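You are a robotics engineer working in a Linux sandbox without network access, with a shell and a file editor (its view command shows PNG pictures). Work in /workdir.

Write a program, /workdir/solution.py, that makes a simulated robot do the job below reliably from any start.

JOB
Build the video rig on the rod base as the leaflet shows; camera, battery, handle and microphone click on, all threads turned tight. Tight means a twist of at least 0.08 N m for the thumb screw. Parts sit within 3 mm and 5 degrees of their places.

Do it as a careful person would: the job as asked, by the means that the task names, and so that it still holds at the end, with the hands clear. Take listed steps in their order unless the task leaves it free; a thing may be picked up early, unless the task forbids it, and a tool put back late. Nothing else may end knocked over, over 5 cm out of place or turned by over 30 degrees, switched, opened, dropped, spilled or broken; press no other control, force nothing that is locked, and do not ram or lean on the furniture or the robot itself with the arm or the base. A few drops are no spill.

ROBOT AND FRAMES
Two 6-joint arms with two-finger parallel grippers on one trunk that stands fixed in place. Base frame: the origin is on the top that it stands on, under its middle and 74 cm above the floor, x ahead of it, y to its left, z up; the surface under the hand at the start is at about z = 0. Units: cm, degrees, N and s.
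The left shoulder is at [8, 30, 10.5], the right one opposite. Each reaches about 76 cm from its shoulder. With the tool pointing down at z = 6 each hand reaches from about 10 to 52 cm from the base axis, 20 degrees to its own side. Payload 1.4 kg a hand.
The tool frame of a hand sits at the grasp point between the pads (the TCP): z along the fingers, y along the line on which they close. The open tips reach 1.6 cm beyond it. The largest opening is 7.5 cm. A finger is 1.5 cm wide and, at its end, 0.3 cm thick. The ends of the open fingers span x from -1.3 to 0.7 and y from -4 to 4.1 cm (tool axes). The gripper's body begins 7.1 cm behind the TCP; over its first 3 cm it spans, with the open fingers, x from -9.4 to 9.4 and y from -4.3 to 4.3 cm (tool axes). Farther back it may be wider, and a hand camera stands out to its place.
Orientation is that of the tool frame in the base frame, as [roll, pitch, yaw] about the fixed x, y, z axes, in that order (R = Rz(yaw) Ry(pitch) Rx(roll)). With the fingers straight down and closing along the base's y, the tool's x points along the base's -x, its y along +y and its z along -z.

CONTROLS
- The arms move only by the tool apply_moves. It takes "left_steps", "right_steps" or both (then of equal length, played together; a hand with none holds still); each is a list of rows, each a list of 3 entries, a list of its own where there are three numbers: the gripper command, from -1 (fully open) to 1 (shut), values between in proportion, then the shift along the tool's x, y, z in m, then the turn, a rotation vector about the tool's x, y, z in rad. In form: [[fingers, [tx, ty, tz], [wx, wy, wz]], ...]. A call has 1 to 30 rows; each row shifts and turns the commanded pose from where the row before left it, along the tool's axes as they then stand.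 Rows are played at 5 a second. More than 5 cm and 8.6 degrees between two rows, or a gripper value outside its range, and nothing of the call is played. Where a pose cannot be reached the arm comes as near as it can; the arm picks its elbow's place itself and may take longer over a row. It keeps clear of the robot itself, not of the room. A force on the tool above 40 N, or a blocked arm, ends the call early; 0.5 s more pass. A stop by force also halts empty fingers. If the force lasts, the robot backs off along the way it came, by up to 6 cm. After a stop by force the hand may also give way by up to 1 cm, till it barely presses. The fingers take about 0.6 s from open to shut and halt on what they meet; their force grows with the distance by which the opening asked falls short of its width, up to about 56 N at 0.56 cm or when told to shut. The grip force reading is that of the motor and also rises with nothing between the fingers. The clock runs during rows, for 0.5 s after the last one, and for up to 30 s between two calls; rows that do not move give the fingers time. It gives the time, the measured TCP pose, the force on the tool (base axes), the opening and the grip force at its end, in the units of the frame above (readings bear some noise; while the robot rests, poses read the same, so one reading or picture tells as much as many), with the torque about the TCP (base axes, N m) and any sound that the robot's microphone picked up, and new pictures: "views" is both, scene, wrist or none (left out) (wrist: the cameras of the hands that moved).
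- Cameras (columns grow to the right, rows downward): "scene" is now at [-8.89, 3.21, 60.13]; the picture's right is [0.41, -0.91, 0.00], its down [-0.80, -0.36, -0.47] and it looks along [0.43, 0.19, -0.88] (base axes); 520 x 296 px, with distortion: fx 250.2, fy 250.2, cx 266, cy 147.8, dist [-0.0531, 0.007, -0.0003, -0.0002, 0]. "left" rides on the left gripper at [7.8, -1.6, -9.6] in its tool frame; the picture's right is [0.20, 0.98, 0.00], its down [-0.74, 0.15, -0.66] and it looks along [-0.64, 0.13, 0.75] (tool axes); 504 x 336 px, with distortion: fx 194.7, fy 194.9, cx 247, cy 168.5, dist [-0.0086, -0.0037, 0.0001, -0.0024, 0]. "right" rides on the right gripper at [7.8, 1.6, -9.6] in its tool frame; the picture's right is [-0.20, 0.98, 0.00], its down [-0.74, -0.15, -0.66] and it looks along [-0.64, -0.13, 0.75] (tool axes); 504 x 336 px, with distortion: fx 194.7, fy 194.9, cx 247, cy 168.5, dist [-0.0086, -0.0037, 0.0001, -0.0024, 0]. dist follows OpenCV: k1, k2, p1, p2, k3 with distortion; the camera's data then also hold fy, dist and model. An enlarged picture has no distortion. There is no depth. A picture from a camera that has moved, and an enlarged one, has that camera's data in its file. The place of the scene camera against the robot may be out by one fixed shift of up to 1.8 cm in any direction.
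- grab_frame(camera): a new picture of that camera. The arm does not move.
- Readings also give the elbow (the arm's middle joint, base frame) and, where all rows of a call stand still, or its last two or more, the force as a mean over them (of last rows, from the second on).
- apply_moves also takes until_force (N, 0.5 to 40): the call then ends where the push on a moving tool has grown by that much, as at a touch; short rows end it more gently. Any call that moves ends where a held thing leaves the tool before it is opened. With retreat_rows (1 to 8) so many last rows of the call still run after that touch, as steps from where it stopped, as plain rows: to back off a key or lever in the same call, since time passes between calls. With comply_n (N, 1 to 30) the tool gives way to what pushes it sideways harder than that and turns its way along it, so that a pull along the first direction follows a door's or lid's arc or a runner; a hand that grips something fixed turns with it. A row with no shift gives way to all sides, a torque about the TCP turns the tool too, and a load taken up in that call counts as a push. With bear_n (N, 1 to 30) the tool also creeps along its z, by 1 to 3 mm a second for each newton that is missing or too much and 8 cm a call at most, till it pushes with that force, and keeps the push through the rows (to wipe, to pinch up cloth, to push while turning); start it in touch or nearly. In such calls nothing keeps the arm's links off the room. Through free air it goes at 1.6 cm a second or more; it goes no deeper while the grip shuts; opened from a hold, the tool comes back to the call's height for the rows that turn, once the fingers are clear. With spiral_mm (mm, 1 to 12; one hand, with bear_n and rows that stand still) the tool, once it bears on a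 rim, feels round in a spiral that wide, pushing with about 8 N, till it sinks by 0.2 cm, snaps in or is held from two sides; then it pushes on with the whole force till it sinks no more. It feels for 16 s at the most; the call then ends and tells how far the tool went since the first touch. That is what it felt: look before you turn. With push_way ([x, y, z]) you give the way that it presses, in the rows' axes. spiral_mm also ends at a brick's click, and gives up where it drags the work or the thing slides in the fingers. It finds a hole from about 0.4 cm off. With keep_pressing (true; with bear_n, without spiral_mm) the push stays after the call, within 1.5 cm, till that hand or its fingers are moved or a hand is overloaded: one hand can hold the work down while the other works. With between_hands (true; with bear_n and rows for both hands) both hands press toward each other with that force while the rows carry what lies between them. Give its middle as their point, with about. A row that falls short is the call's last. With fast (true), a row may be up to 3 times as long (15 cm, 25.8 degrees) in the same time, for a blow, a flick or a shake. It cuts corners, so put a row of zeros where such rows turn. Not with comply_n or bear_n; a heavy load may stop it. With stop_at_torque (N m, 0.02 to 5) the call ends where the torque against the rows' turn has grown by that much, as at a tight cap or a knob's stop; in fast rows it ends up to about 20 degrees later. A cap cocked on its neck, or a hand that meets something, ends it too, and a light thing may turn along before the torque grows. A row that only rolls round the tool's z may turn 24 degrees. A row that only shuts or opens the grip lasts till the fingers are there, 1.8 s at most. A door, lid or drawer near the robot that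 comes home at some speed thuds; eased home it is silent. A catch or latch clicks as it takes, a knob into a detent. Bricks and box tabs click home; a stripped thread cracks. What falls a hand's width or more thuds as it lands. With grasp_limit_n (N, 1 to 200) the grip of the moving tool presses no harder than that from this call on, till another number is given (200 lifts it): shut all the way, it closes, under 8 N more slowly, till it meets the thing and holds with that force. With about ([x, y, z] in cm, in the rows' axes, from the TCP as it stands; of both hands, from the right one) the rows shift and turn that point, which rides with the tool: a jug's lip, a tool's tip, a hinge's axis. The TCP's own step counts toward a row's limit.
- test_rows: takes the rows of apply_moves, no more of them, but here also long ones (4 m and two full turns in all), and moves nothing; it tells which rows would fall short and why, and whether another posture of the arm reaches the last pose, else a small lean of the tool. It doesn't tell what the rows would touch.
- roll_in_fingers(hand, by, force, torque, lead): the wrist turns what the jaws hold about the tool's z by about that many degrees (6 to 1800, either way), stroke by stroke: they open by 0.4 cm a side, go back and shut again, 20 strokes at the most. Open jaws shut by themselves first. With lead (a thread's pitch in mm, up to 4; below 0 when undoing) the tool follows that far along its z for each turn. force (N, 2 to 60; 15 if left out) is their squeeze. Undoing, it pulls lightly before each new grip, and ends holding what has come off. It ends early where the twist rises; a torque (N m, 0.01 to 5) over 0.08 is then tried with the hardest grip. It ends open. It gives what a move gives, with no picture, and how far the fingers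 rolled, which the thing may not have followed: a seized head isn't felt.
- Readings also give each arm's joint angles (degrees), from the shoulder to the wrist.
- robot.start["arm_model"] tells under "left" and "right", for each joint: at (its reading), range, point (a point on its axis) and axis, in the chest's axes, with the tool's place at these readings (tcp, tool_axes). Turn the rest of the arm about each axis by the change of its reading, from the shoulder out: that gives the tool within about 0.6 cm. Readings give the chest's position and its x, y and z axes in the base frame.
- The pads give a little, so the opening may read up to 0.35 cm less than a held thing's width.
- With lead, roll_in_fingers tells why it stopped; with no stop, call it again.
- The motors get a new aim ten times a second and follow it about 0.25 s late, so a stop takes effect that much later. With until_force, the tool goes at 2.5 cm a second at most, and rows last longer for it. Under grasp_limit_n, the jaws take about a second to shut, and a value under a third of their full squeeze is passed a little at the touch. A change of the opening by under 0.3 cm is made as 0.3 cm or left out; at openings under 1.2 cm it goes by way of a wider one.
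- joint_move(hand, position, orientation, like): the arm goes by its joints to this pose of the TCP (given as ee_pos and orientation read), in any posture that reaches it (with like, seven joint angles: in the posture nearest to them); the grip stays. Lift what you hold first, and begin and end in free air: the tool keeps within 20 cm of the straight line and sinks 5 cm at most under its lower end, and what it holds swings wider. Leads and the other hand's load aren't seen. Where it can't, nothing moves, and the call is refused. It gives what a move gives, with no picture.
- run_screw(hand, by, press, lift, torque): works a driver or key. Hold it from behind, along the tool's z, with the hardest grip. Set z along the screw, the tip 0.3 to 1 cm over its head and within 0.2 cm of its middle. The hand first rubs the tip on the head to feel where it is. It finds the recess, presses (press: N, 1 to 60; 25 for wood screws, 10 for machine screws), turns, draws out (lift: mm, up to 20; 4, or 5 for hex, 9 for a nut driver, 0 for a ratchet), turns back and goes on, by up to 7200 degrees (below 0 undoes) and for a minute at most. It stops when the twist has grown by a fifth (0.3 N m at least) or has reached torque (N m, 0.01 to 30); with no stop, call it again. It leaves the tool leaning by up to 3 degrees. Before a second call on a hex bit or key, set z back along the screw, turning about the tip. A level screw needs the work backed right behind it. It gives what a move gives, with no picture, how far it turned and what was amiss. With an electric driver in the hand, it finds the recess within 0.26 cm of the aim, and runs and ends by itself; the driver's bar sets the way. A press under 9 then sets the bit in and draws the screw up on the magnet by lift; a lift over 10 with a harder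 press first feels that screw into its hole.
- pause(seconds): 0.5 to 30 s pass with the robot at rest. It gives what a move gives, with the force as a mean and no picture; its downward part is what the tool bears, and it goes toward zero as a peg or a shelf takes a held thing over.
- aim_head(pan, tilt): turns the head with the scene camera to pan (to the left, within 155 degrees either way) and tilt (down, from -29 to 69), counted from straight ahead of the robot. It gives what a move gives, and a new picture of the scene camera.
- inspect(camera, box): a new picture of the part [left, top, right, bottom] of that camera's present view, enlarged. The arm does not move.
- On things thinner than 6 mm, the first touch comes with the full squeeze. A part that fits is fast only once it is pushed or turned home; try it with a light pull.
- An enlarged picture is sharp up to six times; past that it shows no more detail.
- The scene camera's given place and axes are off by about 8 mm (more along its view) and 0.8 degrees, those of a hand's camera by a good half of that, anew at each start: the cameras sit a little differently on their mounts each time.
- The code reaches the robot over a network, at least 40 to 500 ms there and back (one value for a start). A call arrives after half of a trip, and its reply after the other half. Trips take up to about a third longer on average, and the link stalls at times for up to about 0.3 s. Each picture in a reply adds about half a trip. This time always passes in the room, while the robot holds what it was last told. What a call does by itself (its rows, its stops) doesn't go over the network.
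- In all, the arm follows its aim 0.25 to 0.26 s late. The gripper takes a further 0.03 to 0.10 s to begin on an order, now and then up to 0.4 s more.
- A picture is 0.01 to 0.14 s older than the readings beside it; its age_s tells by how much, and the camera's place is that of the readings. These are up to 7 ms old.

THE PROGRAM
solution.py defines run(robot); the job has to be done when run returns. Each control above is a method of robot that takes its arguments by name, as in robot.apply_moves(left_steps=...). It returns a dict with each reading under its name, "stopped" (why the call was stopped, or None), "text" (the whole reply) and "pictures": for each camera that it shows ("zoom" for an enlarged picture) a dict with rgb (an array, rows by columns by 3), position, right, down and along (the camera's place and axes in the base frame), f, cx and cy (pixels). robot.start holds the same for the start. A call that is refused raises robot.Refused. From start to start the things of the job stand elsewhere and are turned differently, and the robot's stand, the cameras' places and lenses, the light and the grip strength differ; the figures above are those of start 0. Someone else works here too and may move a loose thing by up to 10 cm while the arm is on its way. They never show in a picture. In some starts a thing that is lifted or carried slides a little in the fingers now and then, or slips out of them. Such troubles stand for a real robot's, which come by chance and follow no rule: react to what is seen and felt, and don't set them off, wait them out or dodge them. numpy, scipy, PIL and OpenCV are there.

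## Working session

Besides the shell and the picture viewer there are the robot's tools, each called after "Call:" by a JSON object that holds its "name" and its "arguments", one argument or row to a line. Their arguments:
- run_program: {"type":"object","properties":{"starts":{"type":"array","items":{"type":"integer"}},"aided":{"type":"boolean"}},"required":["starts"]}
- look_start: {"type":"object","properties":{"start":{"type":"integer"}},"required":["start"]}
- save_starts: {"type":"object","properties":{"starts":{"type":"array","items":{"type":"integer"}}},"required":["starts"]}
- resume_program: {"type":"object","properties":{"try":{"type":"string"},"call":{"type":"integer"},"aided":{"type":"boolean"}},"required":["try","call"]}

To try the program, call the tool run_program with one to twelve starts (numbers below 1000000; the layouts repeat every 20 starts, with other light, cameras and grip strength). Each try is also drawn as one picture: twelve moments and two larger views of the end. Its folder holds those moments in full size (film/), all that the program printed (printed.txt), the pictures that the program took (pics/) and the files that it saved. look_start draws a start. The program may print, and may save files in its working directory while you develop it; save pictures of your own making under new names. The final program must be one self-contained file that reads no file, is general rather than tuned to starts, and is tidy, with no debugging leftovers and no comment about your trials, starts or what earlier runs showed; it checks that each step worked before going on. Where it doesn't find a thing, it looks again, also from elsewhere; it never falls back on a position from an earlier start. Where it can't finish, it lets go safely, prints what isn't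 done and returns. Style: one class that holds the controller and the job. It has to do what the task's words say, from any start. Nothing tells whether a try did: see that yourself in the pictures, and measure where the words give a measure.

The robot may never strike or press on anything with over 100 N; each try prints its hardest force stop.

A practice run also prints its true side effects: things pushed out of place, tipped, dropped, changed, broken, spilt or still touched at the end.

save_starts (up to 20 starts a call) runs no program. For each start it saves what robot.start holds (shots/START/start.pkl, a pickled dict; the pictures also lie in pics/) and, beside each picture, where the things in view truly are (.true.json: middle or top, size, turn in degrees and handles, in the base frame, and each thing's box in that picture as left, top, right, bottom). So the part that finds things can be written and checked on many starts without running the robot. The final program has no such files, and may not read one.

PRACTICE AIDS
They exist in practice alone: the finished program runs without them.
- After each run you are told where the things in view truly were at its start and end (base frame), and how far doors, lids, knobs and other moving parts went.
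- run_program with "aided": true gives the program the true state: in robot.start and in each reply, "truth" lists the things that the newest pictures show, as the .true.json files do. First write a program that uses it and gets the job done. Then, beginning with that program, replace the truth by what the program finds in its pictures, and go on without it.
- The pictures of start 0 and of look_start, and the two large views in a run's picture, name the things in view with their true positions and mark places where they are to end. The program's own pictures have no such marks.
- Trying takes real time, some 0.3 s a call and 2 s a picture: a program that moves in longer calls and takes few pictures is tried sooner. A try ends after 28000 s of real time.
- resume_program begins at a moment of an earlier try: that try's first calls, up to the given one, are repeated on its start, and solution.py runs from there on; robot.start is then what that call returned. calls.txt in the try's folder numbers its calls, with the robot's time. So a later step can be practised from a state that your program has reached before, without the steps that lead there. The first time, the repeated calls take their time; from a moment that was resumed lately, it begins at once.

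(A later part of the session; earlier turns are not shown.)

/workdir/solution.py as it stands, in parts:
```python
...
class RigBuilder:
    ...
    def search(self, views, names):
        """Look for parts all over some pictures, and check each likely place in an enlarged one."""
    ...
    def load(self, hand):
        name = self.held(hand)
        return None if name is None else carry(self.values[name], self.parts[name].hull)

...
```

```bash
cd /workdir/src; sed -n 140,420p h_job.py; tail -8 ../solution.py
```

```text
                self.seize(name, move)
            self.finish(name, move.to, allowance)
            self.leave(name, move)
            allowance = np.clip(allowance - 0.5 * self.gap(name, move.to), -0.4, 0.4)
        if self.error(name) > 1.3:
            raise RuntimeError(f"the {name} does not sit in its place")

    def click_on(self, name):
        """Press a part that stands on its seat till it has snapped in."""
        move, tried = self.entered[name], []
        if self.parents[name] in HANDS:
            self.finish(name, move.to)
            self.leave(name, move)
        while not self.clicked(name):
            if len(tried) == 3 or self.error(name) > 2:
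                del self.entered[name]
                raise RuntimeError(f"the {name} did not click on")
            self.click(name, tried)

    def fit(self, step):
        """Do one step of the leaflet, or what is left of it."""
        def begun():
            return next((name for name, move in self.entered.items() if move.to.step == step), None)
        if begun() is None:
            self.survey()
            self.fetch(step)
        name = begun()
        if name in PRESS_POINTS:
            self.click_on(name)
        else:
            self.adjust(name)
        self.placed[step], self.doing, self.squeeze = name, (None, None), 0.0

    def blame(self, name, move):
        """Make the grasp that was in use, and those like it, dearer for later plans."""
        distance, angle = apart(self.parts[name].spins[:, None] @ move.grasp, self.parts[name].grasps)
        self.mishaps[name] = self.mishaps.get(name, 0) + 1.2 * np.any((distance < 1.5) & (angle < 17), 0)
        if self.parents[name] == other_hand(move.hand):
            self.fumbles.append(name)

    def close_to(self, name, place):
        return place is not None and apart(self.pose(name), self.short_of(place, 0))[0] < place.depth + 2

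    def check_hold(self, hand, move):
        """Grip again; a part that is gone may have dropped into its place or stuck in it, or else is lost."""
        name = self.held(hand)
        self.set_fingers(hand, 0, grasp_limit_n=200)
        if self.opening(hand) > EMPTY:
            self.doubt(name, 0.3, 5)
            self.review(name, hand)
        elif self.close_to(name, move.to) and move.to.step and (move.to.out[2] or self.gap(name, move.to) < move.to.depth - 0.5):
            self.entered[name] = move
            self.release(name, move.to)
        else:
            self.forget(name)

    def recover(self, start_over):
        """After a mishap, stop pushing, get clear, and see where the part in question is."""
        name, move = self.doing
        if name in self.parts:
            self.blame(name, move)
        for hand in filter(self.held, HANDS):
            self.check_hold(hand, move)
        self.relax(*HANDS)
        for hand in filter(self.idle, HANDS):
            self.set_fingers(hand, min(self.opening(hand) + 1.0, WIDEST))
            with contextlib.suppress(RuntimeError):
                self.withdraw(hand)
        if name in self.parts and self.parents[name] not in HANDS:
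            self.verify(name)
        elif name in self.parts and (name not in self.entered or start_over and move.to.depth > 2):
            if self.close_to(name, move.to):
                self.retreat(name, move.to)
            if start_over:
                self.set_aside(name)

    def persist(self, action, *arguments):
        """Try something a few times, recovering in between; tells whether it worked."""
        for attempt in range(9):
            try:
                if attempt:
                    self.recover(attempt % 2 == 0)
                action(*arguments)
                return True
            except (RuntimeError, ValueError, LookupError, self.robot.Refused) as trouble:
                print(f"Trouble: {trouble}.")
        return False

    def look_over(self):
        """See the parts that are only slid on once more, and take up the steps of those that have shifted again."""
        self.park(*HANDS)
        for name, most in (("hood", 0.9), ("green filter", 1.4), ("orange filter", 1.4)):
            if name in self.parts:
                self.verify(name)
            if name not in self.entered or self.error(name) > most:
                self.placed.pop(name, None)

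    def stand_down(self):
        """Set down what the hands hold and take them clear."""
        for name in filter(None, map(self.held, HANDS)):
            if name in self.entered:
                self.leave(name, self.entered[name])
            else:
                self.set_aside(name)
        self.park(*HANDS)

    def let_go(self):
        """As a last resort, lower what is still held as far as there is room, and open the fingers."""
        for hand in filter(self.held, HANDS):
            name = self.held(hand)
            joints = self.joints_for(hand, shifted(self.pose(hand), -np.outer(np.arange(0.4, 40, 0.4), Z)))
            free = (leeway(joints) > 0) & (self.room(hand, joints, self.opening(hand), (), self.load(hand)) > 0.05)
            if free[0]:
                self.drive(hand, joints[np.cumsum(~free) == 0])
            self.set_fingers(hand, self.parts[name].opening(self.opening(hand)))
            self.attach(name, "bench")
            self.withdraw(hand)
        self.park(*HANDS)

    def steps_left(self):
        return [step for step in STEPS if step not in self.placed]

    def build(self):
        going, looks_left = self.persist(self.prepare), {"battery": 2, None: 3}
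        while going and self.steps_left():
            going = self.persist(self.fit, self.steps_left()[0])
            coming = next(iter(self.steps_left()), None)
            if going and looks_left.get(coming):
                looks_left[coming] -= 1
                self.persist(self.look_over)
        if not self.persist(self.stand_down):
            with contextlib.suppress(RuntimeError, self.robot.Refused):
                self.let_go()
        print("Not done: " + ", ".join(self.steps_left()) + "." if self.steps_left() else "The rig is built.")


def run(robot):
    RigBuilder(robot).build()
        if not self.persist(self.stand_down):
            with contextlib.suppress(RuntimeError, self.robot.Refused):
                self.let_go()
        print("Not done: " + ", ".join(self.steps_left()) + "." if self.steps_left() else "The rig is built.")


def run(robot):
    RigBuilder(robot).build()
```

```bash
cd /workdir; head -12 solution.py; grep -n "#" solution.py | cut -c1-170; grep -n -i -E "trial|start [0-9]|run [0-9]|debug|truth|open\(|pickle|TODO|print\(" solution.py | cut -c1-170; python3 - <<'EOF'
import ast,re,collections
s=open('/workdir/solution.py').read();t=ast.parse(s)
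names=[n.name for n in ast.walk(t) if isinstance(n,(ast.FunctionDef,ast.ClassDef))]
for n in t.body:
    if isinstance(n,ast.Assign):
        names+=[x.id for tg in n.targets for x in ast.walk(tg) if isinstance(x,ast.Name)]
print('unused:',[n for n in names if len(re.findall(r'\b'+n+r'\b',s))<2])
print('classes',[n.name for n in ast.walk(t) if isinstance(n,ast.ClassDef)], 'longest line',max(map(len,s.split('\n'))))
attrs=collections.Counter(re.findall(r'self\.(\w+)',s));print([a for a,c in attrs.items() if c<2 and a not in names])
EOF
```

```text
import contextlib
import itertools
from types import SimpleNamespace

import cv2
import numpy as np
from scipy.linalg import block_diag
from scipy.sparse import csr_matrix
from scipy.sparse.csgraph import dijkstra
from scipy.spatial import ConvexHull
from scipy.spatial.distance import cdist
from scipy.spatial.transform import Rotation
16:# Brightness, redness and blueness (logarithms, with the board as the reference), then their spreads.
29:# ---------------------------------------------------------------- rigid motions
94:# ---------------------------------------------------------------- shapes
248:# ---------------------------------------------------------------- pictures
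501:# ---------------------------------------------------------------- the robot's build
521:# Sections of a finger: z, then x of its back and front, then y of its inner and outer face.
684:# ---------------------------------------------------------------- the rig
686:# The world's frame lies on the table under the middle of the rod base, with y toward the rig's front.
687:# Each part is modelled the way it stands on the finished rig.
692:# Where parts can stand in their holders.
699:# Each part and its kind, in the order in which they are told apart best.
708:# A part whose front does not show is taken to stand as on the rig, or to lie on the side that faces the robot there.
926:# The leaflet's steps in order: the part's kind, what carries it, its place on that, and the way it comes in from.
942:# The hood must sit closer than the rest, as its play on the rods adds to the filters' error.
945:# The hood leans to the far side on its rods, and the filters with it; it is set this much to the near side.
948:# Where the fingertips press a part that clicks on.
995:# ---------------------------------------------------------------- the controller
1024:    # ------------------------------------------------------------ the estimate
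1202:    # ------------------------------------------------------------ seeing
1333:    # ------------------------------------------------------------ finding things
1485:    # ------------------------------------------------------------ moving
1710:    # ------------------------------------------------------------ planning
1919:    # ------------------------------------------------------------ taking and leaving
2204:    # ------------------------------------------------------------ fastening
2300:    # ------------------------------------------------------------ the job
2523:                print(f"Trouble: {trouble}.")
2571:        print("Not done: " + ", ".join(self.steps_left()) + "." if self.steps_left() else "The rig is built.")
unused: ['__init__']
classes ['RigBuilder'] longest line 143
[]
```

```bash
cd /workdir; sed -n 993,1003p solution.py; python3 - <<'EOF'
p='/workdir/src/a_geo.py'
s=open(p).read()
head='''"""Builds the video rig on its rod base with two arms.

Models of the parts are fitted to the cameras' pictures, and one filter keeps their poses together with the errors of the
arms and cameras. Each step of the leaflet is planned as a chain of grasps, carried out by sight and touch, and checked.
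Lengths are in cm.
"""
'''
open(p,'w').write(head+s)
EOF
cd dev; python3 build.py final; head -9 ../solution.py; python3 -c "import ast;ast.parse(open('/workdir/solution.py').read())"; cp ../solution.py /workdir/final_066.py; cp -r ../src ../src_066; md5sum ../solution.py
```

```text
# ---------------------------------------------------------------- the controller

class RigBuilder:
    """Keeps one joint estimate of the arms, cameras and parts, and builds the rig with it."""

    def __init__(self, robot):
        self.robot = robot
        self.rng = np.random.default_rng(0)
        self.kinds = kinds_of_parts()
"""Builds the video rig on its rod base with two arms.

Models of the parts are fitted to the cameras' pictures, and one filter keeps their poses together with the errors of the
arms and cameras. Each step of the leaflet is planned as a chain of grasps, carried out by sight and touch, and checked.
Lengths are in cm.
"""
import contextlib
import itertools
from types import SimpleNamespace
3b8ecf0121751e6b7cc98b70726ec061  ../solution.py
```

Call:
{"name": "run_program", "arguments": {
  "starts": [100,101,103,104,106,108,109,110,111,112,114,118],
  "aided": false
}}

```text
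start 100: the program ran to its end; ended at 2591 s after 1110 calls; force stops 0; side effects: none; picture: runs/066_start100/film.png
truly, at the start (base frame, cm): rig rod middle [22.4, 24.1, 1.5], turned 30.0 degrees; rig rod middle [43.2, 45.0, 1.5], turned 75.0 degrees; lens support middle [15.9, 36.5, 2.8], turned -101.0 degrees; matte box hood middle [17.1, 50.2, 6.1], turned 13.0 degrees; orange filter slide middle [38.0, 27.8, 5.8], turned -90.0 degrees; green filter slide middle [38.0, 22.2, 5.8], turned -90.0 degrees; thumb screw middle [35.2, 31.6, 1.8], turned 60.0 degrees; thumb screw middle [45.5, 19.2, 1.7], turned 169.0 degrees; box camera middle [12.5, -15.3, 3.1], turned 138.0 degrees; block battery middle [36.7, -24.6, 2.8], turned -144.0 degrees; top handle middle [44.6, -15.3, 2.1], turned -174.0 degrees; rig microphone middle [36.7, -4.6, 2.0], turned 79.0 degrees; white lead middle [37.0, -33.0, 0.3]; green lead middle [37.0, -36.5, 0.3]; yellow lead middle [37.0, -40.0, 0.3]; white plug middle [54.0, -33.0, 0.6], turned -90.0 degrees
truly, at the end (base frame, cm): rig rod middle [28.0, 17.5, 2.9], turned -90.0 degrees; rig rod middle [22.0, 17.5, 2.9], turned -90.0 degrees; lens support middle [25.0, 18.4, 3.6], turned 90.0 degrees; matte box hood middle [25.1, 23.8, 6.8], turned -90.0 degrees; orange filter slide middle [25.1, 23.3, 9.3], turned -90.0 degrees; green filter slide middle [25.1, 21.6, 9.3], turned -90.0 degrees; thumb screw middle [22.0, 14.4, 5.2], turned -95.0 degrees; box camera middle [25.0, 11.7, 8.1], turned -90.0 degrees; block battery middle [25.0, 0.9, 8.0], turned -90.0 degrees; top handle middle [25.0, 7.8, 14.4], turned -90.0 degrees; rig microphone middle [25.0, 7.2, 19.1], turned -90.0 degrees; red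 plug middle [20.0, 65.0, 0.6], turned -90.0 degrees; blue plug middle [20.0, 61.0, 0.6], turned -90.0 degrees
The rig is built.

start 101: the program ran to its end; ended at 2752 s after 1082 calls; force stops 0; side effects: none; picture: runs/066_start101/film.png
truly, at the start (base frame, cm): rig rod middle [28.8, 34.5, 1.5], turned 21.0 degrees; rig rod middle [48.0, 36.4, 1.5], turned -78.0 degrees; lens support middle [24.9, 24.2, 2.8], turned 157.0 degrees; matte box hood middle [29.3, 51.0, 6.1], turned 143.0 degrees; orange filter slide middle [43.0, 27.8, 5.8], turned -90.0 degrees; green filter slide middle [43.0, 22.2, 5.8], turned -90.0 degrees; thumb screw middle [50.2, -0.8, 1.8], turned -68.0 degrees; thumb screw middle [50.4, 21.0, 1.8], turned -175.0 degrees; box camera middle [22.2, -15.5, 3.6], turned 165.0 degrees; block battery middle [47.5, -20.7, 2.8], turned -71.0 degrees; top handle middle [37.0, -13.0, 3.8], turned -90.0 degrees; rig microphone middle [41.7, 2.2, 2.0], turned 0.0 degrees; white lead middle [42.0, -33.0, 0.3]; green lead middle [42.0, -36.5, 0.3]; yellow lead middle [42.0, -40.0, 0.3]; video rig work board middle [35.5, 13.5, 1.5], turned -90.0 degrees
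truly, at the end (base frame, cm): rig rod middle [27.0, 17.5, 2.9], turned 90.0 degrees; lens support middle [30.0, 18.4, 3.6], turned 90.0 degrees; matte box hood middle [30.0, 23.9, 6.8], turned -90.0 degrees; orange filter slide middle [30.1, 23.5, 9.3], turned -90.0 degrees; green filter slide middle [30.1, 21.6, 9.3], turned -90.0 degrees; thumb screw middle [32.9, 14.4, 5.2], turned 59.0 degrees; thumb screw middle [26.9, 14.4, 5.2], turned -87.0 degrees; box camera middle [29.9, 11.7, 8.1], turned -89.0 degrees; block battery middle [30.0, 0.9, 8.0], turned -89.0 degrees; top handle middle [30.0, 7.8, 14.4], turned -90.0 degrees; rig microphone middle [30.0, 7.2, 19.1], turned -89.0 degrees
Trouble: the battery is not where it was.
The rig is built.

start 103: the program ran to its end; ended at 2531 s after 1043 calls; force stops 0; side effects: none; picture: runs/066_start103/film.png
truly, at the start (base frame, cm): rig rod middle [21.8, 20.7, 1.5], turned 101.0 degrees; rig rod middle [47.3, 27.5, 1.5], turned 5.0 degrees; lens support middle [31.9, 8.6, 2.8], turned 10.0 degrees; matte box hood middle [23.4, 38.4, 6.1], turned -102.0 degrees; orange filter slide middle [43.0, 12.8, 5.8], turned -90.0 degrees; green filter slide middle [43.0, 7.2, 5.8], turned -90.0 degrees; thumb screw middle [46.4, 19.4, 1.8], turned -55.0 degrees; thumb screw middle [51.1, -5.5, 1.3], turned -3.0 degrees; box camera middle [21.6, -31.7, 3.6], turned 103.0 degrees; block battery middle [43.8, -32.0, 2.8], turned -136.0 degrees; top handle middle [45.5, -40.9, 2.1], turned -160.0 degrees; rig microphone middle [41.9, -18.4, 2.2], turned 28.0 degrees; blue lead middle [42.0, 46.0, 0.3]; white lead middle [42.0, -48.0, 0.3]; red lead middle [42.0, 50.0, 0.3]; green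 lead middle [42.0, -51.5, 0.3]
truly, at the end (base frame, cm): rig rod middle [33.1, 2.5, 2.9], turned 89.0 degrees; rig rod middle [27.0, 2.5, 2.9], turned -91.0 degrees; lens support middle [30.0, 3.4, 3.6], turned 90.0 degrees; matte box hood middle [30.1, 8.9, 6.8], turned -90.0 degrees; orange filter slide middle [30.2, 8.4, 9.3], turned -90.0 degrees; green filter slide middle [30.1, 6.6, 9.3], turned -90.0 degrees; thumb screw middle [27.0, -0.6, 5.2], turned -4.0 degrees; box camera middle [30.0, -3.3, 8.1], turned -90.0 degrees; block battery middle [30.0, -14.1, 8.0], turned -90.0 degrees; top handle middle [30.0, -7.2, 14.4], turned -90.0 degrees; rig microphone middle [30.0, -7.8, 19.1], turned -89.0 degrees
Trouble: the thumb screw 1 is not where it was.
The rig is built.

start 104: the program ran to its end; ended at 2699 s after 1122 calls; force stops 0; side effects: none; picture: runs/066_start104/film.png
truly, at the start (base frame, cm): rig rod middle [30.8, 23.0, 1.5], turned -28.0 degrees; rig rod middle [45.2, 46.9, 1.5], turned -52.0 degrees; lens support middle [32.6, 50.3, 2.8], turned -83.0 degrees; matte box hood middle [29.8, 38.0, 6.1], turned 159.0 degrees; orange filter slide middle [43.0, 22.8, 5.8], turned -90.0 degrees; green filter slide middle [43.0, 17.2, 5.8], turned -90.0 degrees; thumb screw middle [41.5, -3.2, 1.8], turned -156.0 degrees; thumb screw middle [45.6, 27.6, 1.8], turned -127.0 degrees; box camera middle [22.2, -22.0, 3.6], turned 15.0 degrees; block battery middle [46.1, -29.0, 2.8], turned 169.0 degrees; top handle middle [46.7, -13.8, 2.1], turned 172.0 degrees; rig microphone middle [48.2, 4.2, 2.0], turned -97.0 degrees; white lead middle [42.0, -38.0, 0.3]; green lead middle [42.0, -41.5, 0.3]; yellow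 lead middle [42.0, -45.0, 0.3]; white plug middle [25.0, -38.0, 0.6], turned -90.0 degrees
truly, at the end (base frame, cm): rig rod middle [27.0, 12.5, 2.9], turned -90.0 degrees; lens support middle [30.0, 13.4, 3.6], turned -91.0 degrees; matte box hood middle [30.1, 18.9, 6.8], turned -90.0 degrees; orange filter slide middle [30.1, 18.4, 9.3], turned -90.0 degrees; green filter slide middle [30.1, 16.7, 9.3], turned -90.0 degrees; thumb screw middle [27.0, 9.4, 5.2], turned -97.0 degrees; box camera middle [30.0, 6.7, 8.1], turned -90.0 degrees; block battery middle [30.0, -4.1, 8.0], turned -90.0 degrees; top handle middle [30.0, 2.8, 14.4], turned -89.0 degrees; rig microphone middle [30.0, 2.2, 19.1], turned -89.0 degrees
Trouble: a move was stopped: stopped in row 11 (left hand): the held thing left the tool; the commanded pose is now the measured one.
The rig is built.

start 106: the program ran to its end; ended at 2736 s after 1175 calls; force stops 0; side effects: none; picture: runs/066_start106/film.png
truly, at the start (base frame, cm): rig rod middle [23.3, 22.7, 1.5], turned 120.0 degrees; rig rod middle [47.6, 29.7, 1.5], turned -21.0 degrees; lens support middle [23.4, 9.5, 2.8], turned 28.0 degrees; matte box hood middle [22.0, 37.2, 6.1], turned -47.0 degrees; orange filter slide middle [43.0, 12.8, 5.8], turned -90.0 degrees; green filter slide middle [43.0, 7.2, 5.8], turned -90.0 degrees; thumb screw middle [40.0, 3.0, 1.8], turned -103.0 degrees; thumb screw middle [48.2, -22.5, 1.8], turned -135.0 degrees; box camera middle [22.3, -32.9, 3.6], turned -22.0 degrees; block battery middle [46.1, -32.4, 2.8], turned 167.0 degrees; top handle middle [37.2, -26.9, 2.1], turned -119.0 degrees; rig microphone middle [43.4, -15.0, 2.0], turned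 14.0 degrees; blue lead middle [42.0, 46.0, 0.3]; white lead middle [42.0, -48.0, 0.3]; red lead middle [42.0, 50.0, 0.3]; blue plug middle [25.0, 46.0, 0.6], turned -90.0 degrees
truly, at the end (base frame, cm): rig rod middle [33.0, 2.5, 2.9], turned 90.0 degrees; rig rod middle [27.0, 2.5, 2.9], turned -90.0 degrees; lens support middle [30.0, 3.4, 3.6], turned 90.0 degrees; matte box hood middle [30.1, 8.9, 6.8], turned -90.0 degrees; orange filter slide middle [30.0, 8.3, 9.3], turned -90.0 degrees; green filter slide middle [30.1, 6.5, 9.3], turned -90.0 degrees; thumb screw middle [27.0, -0.6, 5.2], turned 50.0 degrees; box camera middle [30.0, -3.3, 8.1], turned -90.0 degrees; block battery middle [30.0, -14.1, 8.0], turned -90.0 degrees; top handle middle [30.0, -7.2, 14.4], turned -90.0 degrees; rig microphone middle [30.0, -7.8, 19.1], turned -89.0 degrees
Trouble: a move was stopped: stopped in row 7 (left hand): the held thing left the tool; the commanded pose is now the measured one.
The rig is built.

start 108: the program ran to its end; ended at 2871 s after 1156 calls; force stops 0; side effects: none; picture: runs/066_start108/film.png
truly, at the start (base frame, cm): rig rod middle [22.1, 21.1, 1.5], turned 149.0 degrees; rig rod middle [44.3, 24.1, 1.5], turned 85.0 degrees; lens support middle [29.7, 9.9, 2.8], turned 105.0 degrees; matte box hood middle [22.4, 35.3, 6.1], turned 68.0 degrees; orange filter slide middle [43.0, 12.8, 5.8], turned -90.0 degrees; green filter slide middle [43.0, 7.2, 5.8], turned -90.0 degrees; thumb screw middle [38.7, -20.9, 1.8], turned -167.0 degrees; thumb screw middle [37.7, 2.1, 1.8], turned -153.0 degrees; box camera middle [22.8, -30.1, 3.6], turned -177.0 degrees; block battery middle [52.2, -26.8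, 2.6], turned 0.0 degrees; top handle middle [37.0, -28.0, 3.8], turned -90.0 degrees; rig microphone middle [43.9, -10.4, 2.1], turned 1.0 degrees; blue lead middle [42.0, 46.0, 0.3]; white lead middle [42.0, -48.0, 0.3]; red lead middle [42.0, 50.0, 0.3]; blue plug middle [25.0, 46.0, 0.6], turned -90.0 degrees
truly, at the end (base frame, cm): rig rod middle [27.2, 2.6, 2.9], turned 89.0 degrees; rig rod middle [33.3, 2.5, 2.9], turned 89.0 degrees; lens support middle [30.3, 3.2, 3.6], turned 88.0 degrees; matte box hood middle [30.4, 8.9, 6.8], turned -91.0 degrees; orange filter slide middle [30.4, 8.4, 9.3], turned -91.0 degrees; green filter slide middle [30.4, 6.6, 9.3], turned -91.0 degrees; thumb screw middle [27.2, -0.6, 5.2], turned 40.0 degrees; box camera middle [30.1, -3.3, 8.1], turned -90.0 degrees; block battery middle [30.0, -14.1, 8.0], turned -91.0 degrees; top handle middle [30.1, -7.2, 14.4], turned -90.0 degrees; rig microphone middle [30.1, -7.8, 19.1], turned -89.0 degrees
Trouble: the left hand has met something.
Trouble: the hood is not where it was.
The rig is built.

start 109: the program ran to its end; ended at 2941 s after 1119 calls; force stops 0; side effects: none; picture: runs/066_start109/film.png
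truly, at the start (base frame, cm): rig rod middle [26.7, 8.8, 1.5], turned -118.0 degrees; rig rod middle [47.9, 28.4, 1.5], turned -163.0 degrees; lens support middle [35.4, 29.0, 2.8], turned -128.0 degrees; matte box hood middle [22.9, 32.6, 6.1], turned 61.0 degrees; orange filter slide middle [43.0, 12.8, 5.8], turned -90.0 degrees; green filter slide middle [43.0, 7.2, 5.8], turned -90.0 degrees; thumb screw middle [49.8, -4.6, 1.8], turned 161.0 degrees; thumb screw middle [37.8, 18.3, 1.8], turned -76.0 degrees; box camera middle [20.6, -28.3, 3.6], turned -116.0 degrees; block battery middle [52.3, -27.4, 2.6], turned 0.0 degrees; top handle middle [38.1, -31.4, 2.1], turned -170.0 degrees; rig microphone middle [46.0, -19.1, 3.3], turned -90.0 degrees; blue lead middle [42.0, 46.0, 0.3]; white lead middle [42.0, -48.0, 0.3]; red lead middle [42.0, 50.0, 0.3]; blue plug middle [25.0, 46.0, 0.6], turned -90.0 degrees
truly, at the end (base frame, cm): rig rod middle [33.0, 2.5, 2.9], turned -90.0 degrees; rig rod middle [27.0, 2.5, 2.9], turned 90.0 degrees; lens support middle [30.0, 3.3, 3.6], turned -90.0 degrees; matte box hood middle [30.0, 8.8, 6.8], turned -90.0 degrees; orange filter slide middle [30.0, 8.3, 9.3], turned -90.0 degrees; green filter slide middle [30.0, 6.5, 9.3], turned -90.0 degrees; thumb screw middle [27.0, -0.7, 5.2], turned 68.0 degrees; box camera middle [30.0, -3.4, 8.1], turned -90.0 degrees; block battery middle [30.0, -14.2, 8.0], turned -90.0 degrees; top handle middle [30.0, -7.3, 14.4], turned -90.0 degrees; rig microphone middle [30.0, -7.9, 19.1], turned -89.0 degrees
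Trouble: a move was stopped: stopped in row 6 (left hand): the held thing left the tool; the commanded pose is now the measured one.
Trouble: the thumb screw 1 is not where it was.
The rig is built.

start 110: the program ran to its end; ended at 3058 s after 1200 calls; force stops 0; side effects: none; picture: runs/066_start110/film.png
truly, at the start (base frame, cm): rig rod middle [33.6, 20.0, 2.3], turned -90.0 degrees; rig rod middle [46.3, 22.7, 1.5], turned -174.0 degrees; lens support middle [24.0, 27.9, 2.8], turned -103.0 degrees; matte box hood middle [22.9, 17.8, 6.1], turned 82.0 degrees; orange filter slide middle [43.0, 2.8, 5.8], turned -90.0 degrees; green filter slide middle [43.0, -2.8, 5.8], turned -90.0 degrees; thumb screw middle [49.4, 0.9, 1.8], turned -162.0 degrees; thumb screw middle [49.7, -14.5, 1.8], turned -163.0 degrees; box camera middle [20.8, -40.5, 3.6], turned 42.0 degrees; block battery middle [44.2, -41.5, 2.8], turned -178.0 degrees; top handle middle [42.7, -51.4, 2.1], turned -138.0 degrees; rig microphone middle [50.7, -33.0, 1.7], turned -87.0 degrees; blue lead middle [42.0, 36.0, 0.3]; red lead middle [42.0, 40.0, 0.3]; rod base middle [30.0, -18.0, 2.8], turned -90.0 degrees; blue plug middle [25.0, 36.0, 0.6], turned -90.0 degrees
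truly, at the end (base frame, cm): rig rod middle [33.1, -7.5, 2.9], turned -91.0 degrees; rig rod middle [27.1, -7.5, 2.9], turned 89.0 degrees; lens support middle [30.1, -6.6, 3.6], turned 90.0 degrees; matte box hood middle [30.1, -1.1, 6.8], turned -90.0 degrees; orange filter slide middle [30.2, -1.6, 9.3], turned -90.0 degrees; green filter slide middle [30.1, -3.3, 9.3], turned -90.0 degrees; thumb screw middle [27.0, -10.6, 5.2], turned -36.0 degrees; thumb screw middle [33.0, -10.7, 5.2], turned -44.0 degrees; box camera middle [30.0, -13.3, 8.1], turned -89.0 degrees; block battery middle [30.0, -24.1, 8.0], turned -90.0 degrees; top handle middle [30.0, -17.2, 14.4], turned -90.0 degrees; rig microphone middle [30.0, -17.8, 19.1], turned -90.0 degrees
Trouble: the fingers did not close on the thumb screw 2.
Trouble: the thumb screw 2 is not where it was.
The rig is built.

start 111: the program ran to its end; ended at 2928 s after 1096 calls; force stops 0; side effects: none; picture: runs/066_start111/film.png
truly, at the start (base frame, cm): rig rod middle [33.6, 30.0, 2.3], turned -90.0 degrees; rig rod middle [42.5, 24.5, 1.5], turned -84.0 degrees; lens support middle [26.6, 33.1, 2.8], turned -145.0 degrees; matte box hood middle [23.5, 11.6, 6.1], turned 54.0 degrees; orange filter slide middle [43.0, 12.8, 5.8], turned -90.0 degrees; green filter slide middle [43.0, 7.2, 5.8], turned -90.0 degrees; thumb screw middle [39.2, -6.0, 1.8], turned -168.0 degrees; thumb screw middle [40.9, -3.3, 1.8], turned -163.0 degrees; box camera middle [26.4, -42.9, 3.6], turned 6.0 degrees; block battery middle [45.8, -33.2, 2.8], turned -124.0 degrees; top handle middle [37.2, -37.3, 2.1], turned -90.0 degrees; rig microphone middle [51.6, 0.0, 1.7], turned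 -77.0 degrees; blue lead middle [42.0, 46.0, 0.3]; white lead middle [42.0, -48.0, 0.3]; red lead middle [42.0, 50.0, 0.3]; green lead middle [42.0, -51.5, 0.3]
truly, at the end (base frame, cm): rig rod middle [33.1, 2.5, 2.9], turned 90.0 degrees; rig rod middle [27.1, 2.5, 2.9], turned 90.0 degrees; lens support middle [30.1, 3.5, 3.6], turned -90.0 degrees; matte box hood middle [30.1, 8.9, 6.8], turned -90.0 degrees; orange filter slide middle [30.2, 8.3, 9.3], turned -90.0 degrees; green filter slide middle [30.2, 6.6, 9.3], turned -90.0 degrees; thumb screw middle [27.1, -0.6, 5.2], turned -17.0 degrees; box camera middle [30.0, -3.3, 8.1], turned -90.0 degrees; block battery middle [30.0, -14.1, 8.0], turned -91.0 degrees; top handle middle [30.0, -7.2, 14.4], turned -90.0 degrees; rig microphone middle [30.0, -7.8, 19.1], turned -89.0 degrees
Trouble: a move was stopped: stopped in row 9 (right hand): the held thing left the tool; the commanded pose is now the measured one.
The rig is built.

start 112: the program ran to its end; ended at 3315 s after 1276 calls; force stops 0; side effects: none; picture: runs/066_start112/film.png
truly, at the start (base frame, cm): rig rod middle [21.5, 34.7, 1.5], turned -161.0 degrees; rig rod middle [41.1, 36.9, 1.5], turned 96.0 degrees; lens support middle [20.9, 48.3, 2.8], turned 108.0 degrees; matte box hood middle [24.6, 20.9, 6.1], turned -10.0 degrees; orange filter slide middle [43.0, 22.8, 5.8], turned -90.0 degrees; green filter slide middle [43.0, 17.2, 5.8], turned -90.0 degrees; thumb screw middle [39.5, -8.4, 1.8], turned -128.0 degrees; thumb screw middle [42.3, -1.0, 1.8], turned -88.0 degrees; box camera middle [17.6, -25.1, 3.3], turned 76.0 degrees; block battery middle [52.1, -18.5, 2.6], turned 0.0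 degrees; top handle middle [36.4, -21.2, 2.1], turned 136.0 degrees; rig microphone middle [48.0, -5.6, 2.3], turned -105.0 degrees; white lead middle [42.0, -38.0, 0.3]; green lead middle [42.0, -41.5, 0.3]; yellow lead middle [42.0, -45.0, 0.3]; white plug middle [25.0, -38.0, 0.6], turned -90.0 degrees
truly, at the end (base frame, cm): rig rod middle [27.3, 12.3, 2.9], turned -91.0 degrees; lens support middle [30.3, 13.1, 3.6], turned 90.0 degrees; matte box hood middle [30.3, 18.7, 6.8], turned -89.0 degrees; orange filter slide middle [30.4, 18.2, 9.3], turned -89.0 degrees; green filter slide middle [30.4, 16.4, 9.3], turned -89.0 degrees; thumb screw middle [27.2, 9.2, 5.2], turned -94.0 degrees; box camera middle [30.2, 6.4, 8.1], turned -91.0 degrees; block battery middle [30.2, -4.4, 8.0], turned -90.0 degrees; top handle middle [30.2, 2.5, 14.4], turned -90.0 degrees; rig microphone middle [30.2, 1.9, 19.1], turned -90.0 degrees
Trouble: the rod 1 has toppled.
The rig is built.

start 114: the program ran to its end; ended at 3169 s after 1302 calls; force stops 0; side effects: none; picture: runs/066_start114/film.png
truly, at the start (base frame, cm): rig rod middle [23.5, -7.9, 1.5], turned 1.0 degrees; rig rod middle [44.3, 11.5, 1.5], turned -105.0 degrees; lens support middle [22.8, 11.5, 2.8], turned 38.0 degrees; matte box hood middle [33.7, 18.8, 6.1], turned 94.0 degrees; orange filter slide middle [43.0, -7.2, 5.8], turned -90.0 degrees; green filter slide middle [43.0, -12.8, 5.8], turned -90.0 degrees; thumb screw middle [49.7, -8.7, 1.8], turned -77.0 degrees; thumb screw middle [50.1, -20.3, 1.8], turned 150.0 degrees; box camera middle [17.4, -52.9, 3.3], turned -9.0 degrees; block battery middle [45.1, -49.9, 2.8], turned -160.0 degrees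; top handle middle [42.1, -56.7, 2.1], turned -179.0 degrees; rig microphone middle [43.6, -32.7, 2.0], turned -1.0 degrees; red lead middle [42.0, 30.0, 0.3]; blue lead middle [42.0, 26.0, 0.3]; rod base middle [30.0, -28.0, 2.8], turned -90.0 degrees; video rig work board middle [35.5, -21.5, 1.5], turned -90.0 degrees
truly, at the end (base frame, cm): rig rod middle [33.1, -17.5, 2.9], turned 90.0 degrees; rig rod middle [27.0, -17.5, 2.9], turned -90.0 degrees; lens support middle [30.0, -16.6, 3.6], turned -90.0 degrees; matte box hood middle [30.1, -11.1, 6.8], turned -90.0 degrees; orange filter slide middle [30.1, -11.5, 9.3], turned -90.0 degrees; green filter slide middle [30.1, -13.3, 9.3], turned -90.0 degrees; thumb screw middle [27.1, -20.6, 5.2], turned 164.0 degrees; box camera middle [30.0, -23.3, 8.1], turned -90.0 degrees; block battery middle [30.0, -34.1, 8.0], turned -90.0 degrees; top handle middle [30.0, -27.2, 14.4], turned -90.0 degrees; rig microphone middle [30.0, -27.8, 19.1], turned -90.0 degrees; yellow plug middle [23.9, -75.1, 0.7], turned -90.0 degrees; green plug middle [24.7, -71.4, 0.6], turned -90.0 degrees; white plug middle [25.0, -68.0, 0.6], turned -90.0 degrees
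truly, parts that move: door lever turns from 0 (shut) to 40 (open) degrees: -0 at the start, -0 to -0 on the way, -0 at the end
Trouble: a move was stopped: stopped in row 17 (left hand): the held thing left the tool; the commanded pose is now the measured one.
Trouble: the rod 2 is not where it was.
The rig is built.

start 118: the program ran to its end; ended at 3458 s after 1428 calls; force stops 0; side effects: none; picture: runs/066_start118/film.png
truly, at the start (base frame, cm): rig rod middle [27.2, 28.0, 1.5], turned -135.0 degrees; rig rod middle [40.3, 11.9, 1.5], turned 50.0 degrees; lens support middle [29.4, 1.0, 2.8], turned 140.0 degrees; matte box hood middle [21.0, 13.5, 6.1], turned -166.0 degrees; orange filter slide middle [43.0, 2.8, 5.8], turned -90.0 degrees; green filter slide middle [43.0, -2.8, 5.8], turned -90.0 degrees; thumb screw middle [40.1, -10.7, 1.8], turned -62.0 degrees; thumb screw middle [49.8, -10.2, 1.8], turned -109.0 degrees; box camera middle [22.5, -45.3, 3.6], turned -58.0 degrees; block battery middle [38.7, -49.0, 2.8], turned 176.0 degrees; top handle middle [45.1, -41.3, 2.1], turned -169.0 degrees; rig microphone middle [49.3, -31.7, 2.0], turned 2.0 degrees; blue lead middle [42.0, 36.0, 0.3]; red lead middle [42.0, 40.0, 0.3]; rod base middle [30.0, -18.0, 2.8], turned -90.0 degrees; blue plug middle [25.0, 36.0, 0.6], turned -90.0 degrees
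truly, at the end (base frame, cm): rig rod middle [27.0, -7.5, 2.9], turned -90.0 degrees; rig rod middle [33.1, -7.5, 2.9], turned -90.0 degrees; lens support middle [30.1, -6.8, 3.6], turned 90.0 degrees; matte box hood middle [30.1, -1.2, 6.8], turned -90.0 degrees; orange filter slide middle [30.1, -1.6, 9.3], turned -90.0 degrees; green filter slide middle [30.1, -3.4, 9.3], turned -90.0 degrees; thumb screw middle [27.0, -10.6, 5.2], turned 121.0 degrees; thumb screw middle [33.0, -10.7, 5.2], turned -49.0 degrees; box camera middle [30.0, -13.4, 8.1], turned -90.0 degrees; block battery middle [30.0, -24.2, 8.0], turned -91.0 degrees; top handle middle [30.0, -17.3, 14.4], turned -91.0 degrees; rig microphone middle [30.0, -17.9, 19.1], turned -90.0 degrees
Trouble: the rod 1 has turned in the fingers.
Trouble: the rod 1 has turned in the fingers.
Trouble: the rod 1 has toppled.
Trouble: the thumb screw 2 is not where it was.
Trouble: the thumb screw 2 is not where it was.
Trouble: the thumb screw 2 is not where it was.
The rig is built.
```

```bash
cd /workdir; md5sum solution.py final_066.py runs/066_start100/solution.py; ls runs/066_start108 | head; cat dev/snaps.py; python3 - <<'EOF'
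import pickle,glob,re,collections
for f in sorted(glob.glob('/workdir/runs/066_*/calls.pkl')):
    c=pickle.load(open(f,'rb'))
    tight=[];lean=[];sounds=collections.Counter();stops=collections.Counter();fmax=0
    for x in c:
        r=x[3]
        if not isinstance(r,dict): continue
        t=r.get('text','')
        if x[1]=='roll_in_fingers' and 'rose to the torque' in t: tight.append((x[0],x[2].get('torque')))
        if 'leant' in t: lean.append(x[0])
        for l in t.split('\n'):
            if re.search('sound|heard|click|snap|thud|crack',l): sounds[re.sub(r'[\d.]+ s','',l)[:60]]+=1
        if r.get('stopped'): stops[re.sub(r'row \d+ \(\w+ hand\)|[\d.]+','',r['stopped'])[:50]]+=1
        for h in('left','right'):
            v=r.get(h+'_contact_force')
            if v: fmax=max(fmax,sum(a*a for a in v)**.5)
    print(f.split('/')[-2],'tight',tight,'lean',lean,'Fmax %.0f'%fmax,dict(sounds),dict(stops))
EOF
```

```text
3b8ecf0121751e6b7cc98b70726ec061  solution.py
3b8ecf0121751e6b7cc98b70726ec061  final_066.py
3b8ecf0121751e6b7cc98b70726ec061  runs/066_start100/solution.py
calls.txt
film
film.png
pics
printed.txt
solution.py
import pickle,glob,re,sys
for d in sorted(glob.glob('/workdir/runs/04[79]_start*')+[x for a in sys.argv[1:] for x in glob.glob(f'/workdir/runs/{a}_start*')]):
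    try:c=pickle.load(open(d+'/calls.pkl','rb'))
    except: continue
    sn={n for n,name,k,r in c if 'snap' in str(r.get('heard'))}
    out=[];part=None
    for l in open(d+'/log.txt'):
        m=re.match(r'\[(\d+) .*?\] CHECKPOINT STEP (\w+)',l)
        if m: part=m[2]
        m=re.match(r'\[(\d+) .*?\]   push ([\d.]+) \[(.*?)\]',l)
        if m:
            if not out or out[-1][0]!=part or out[-1][-1]==0: out.append([part,0,'',1])
            if float(m[2])==0: out[-1][-1]=0
            else: out[-1][1]=float(m[2]); out[-1][2]+='*'*(int(m[1]) in sn)
    print(d[14:],' '.join(f'{p[:3]}:{f:.0f}{s}' for p,f,s,_ in out))
```

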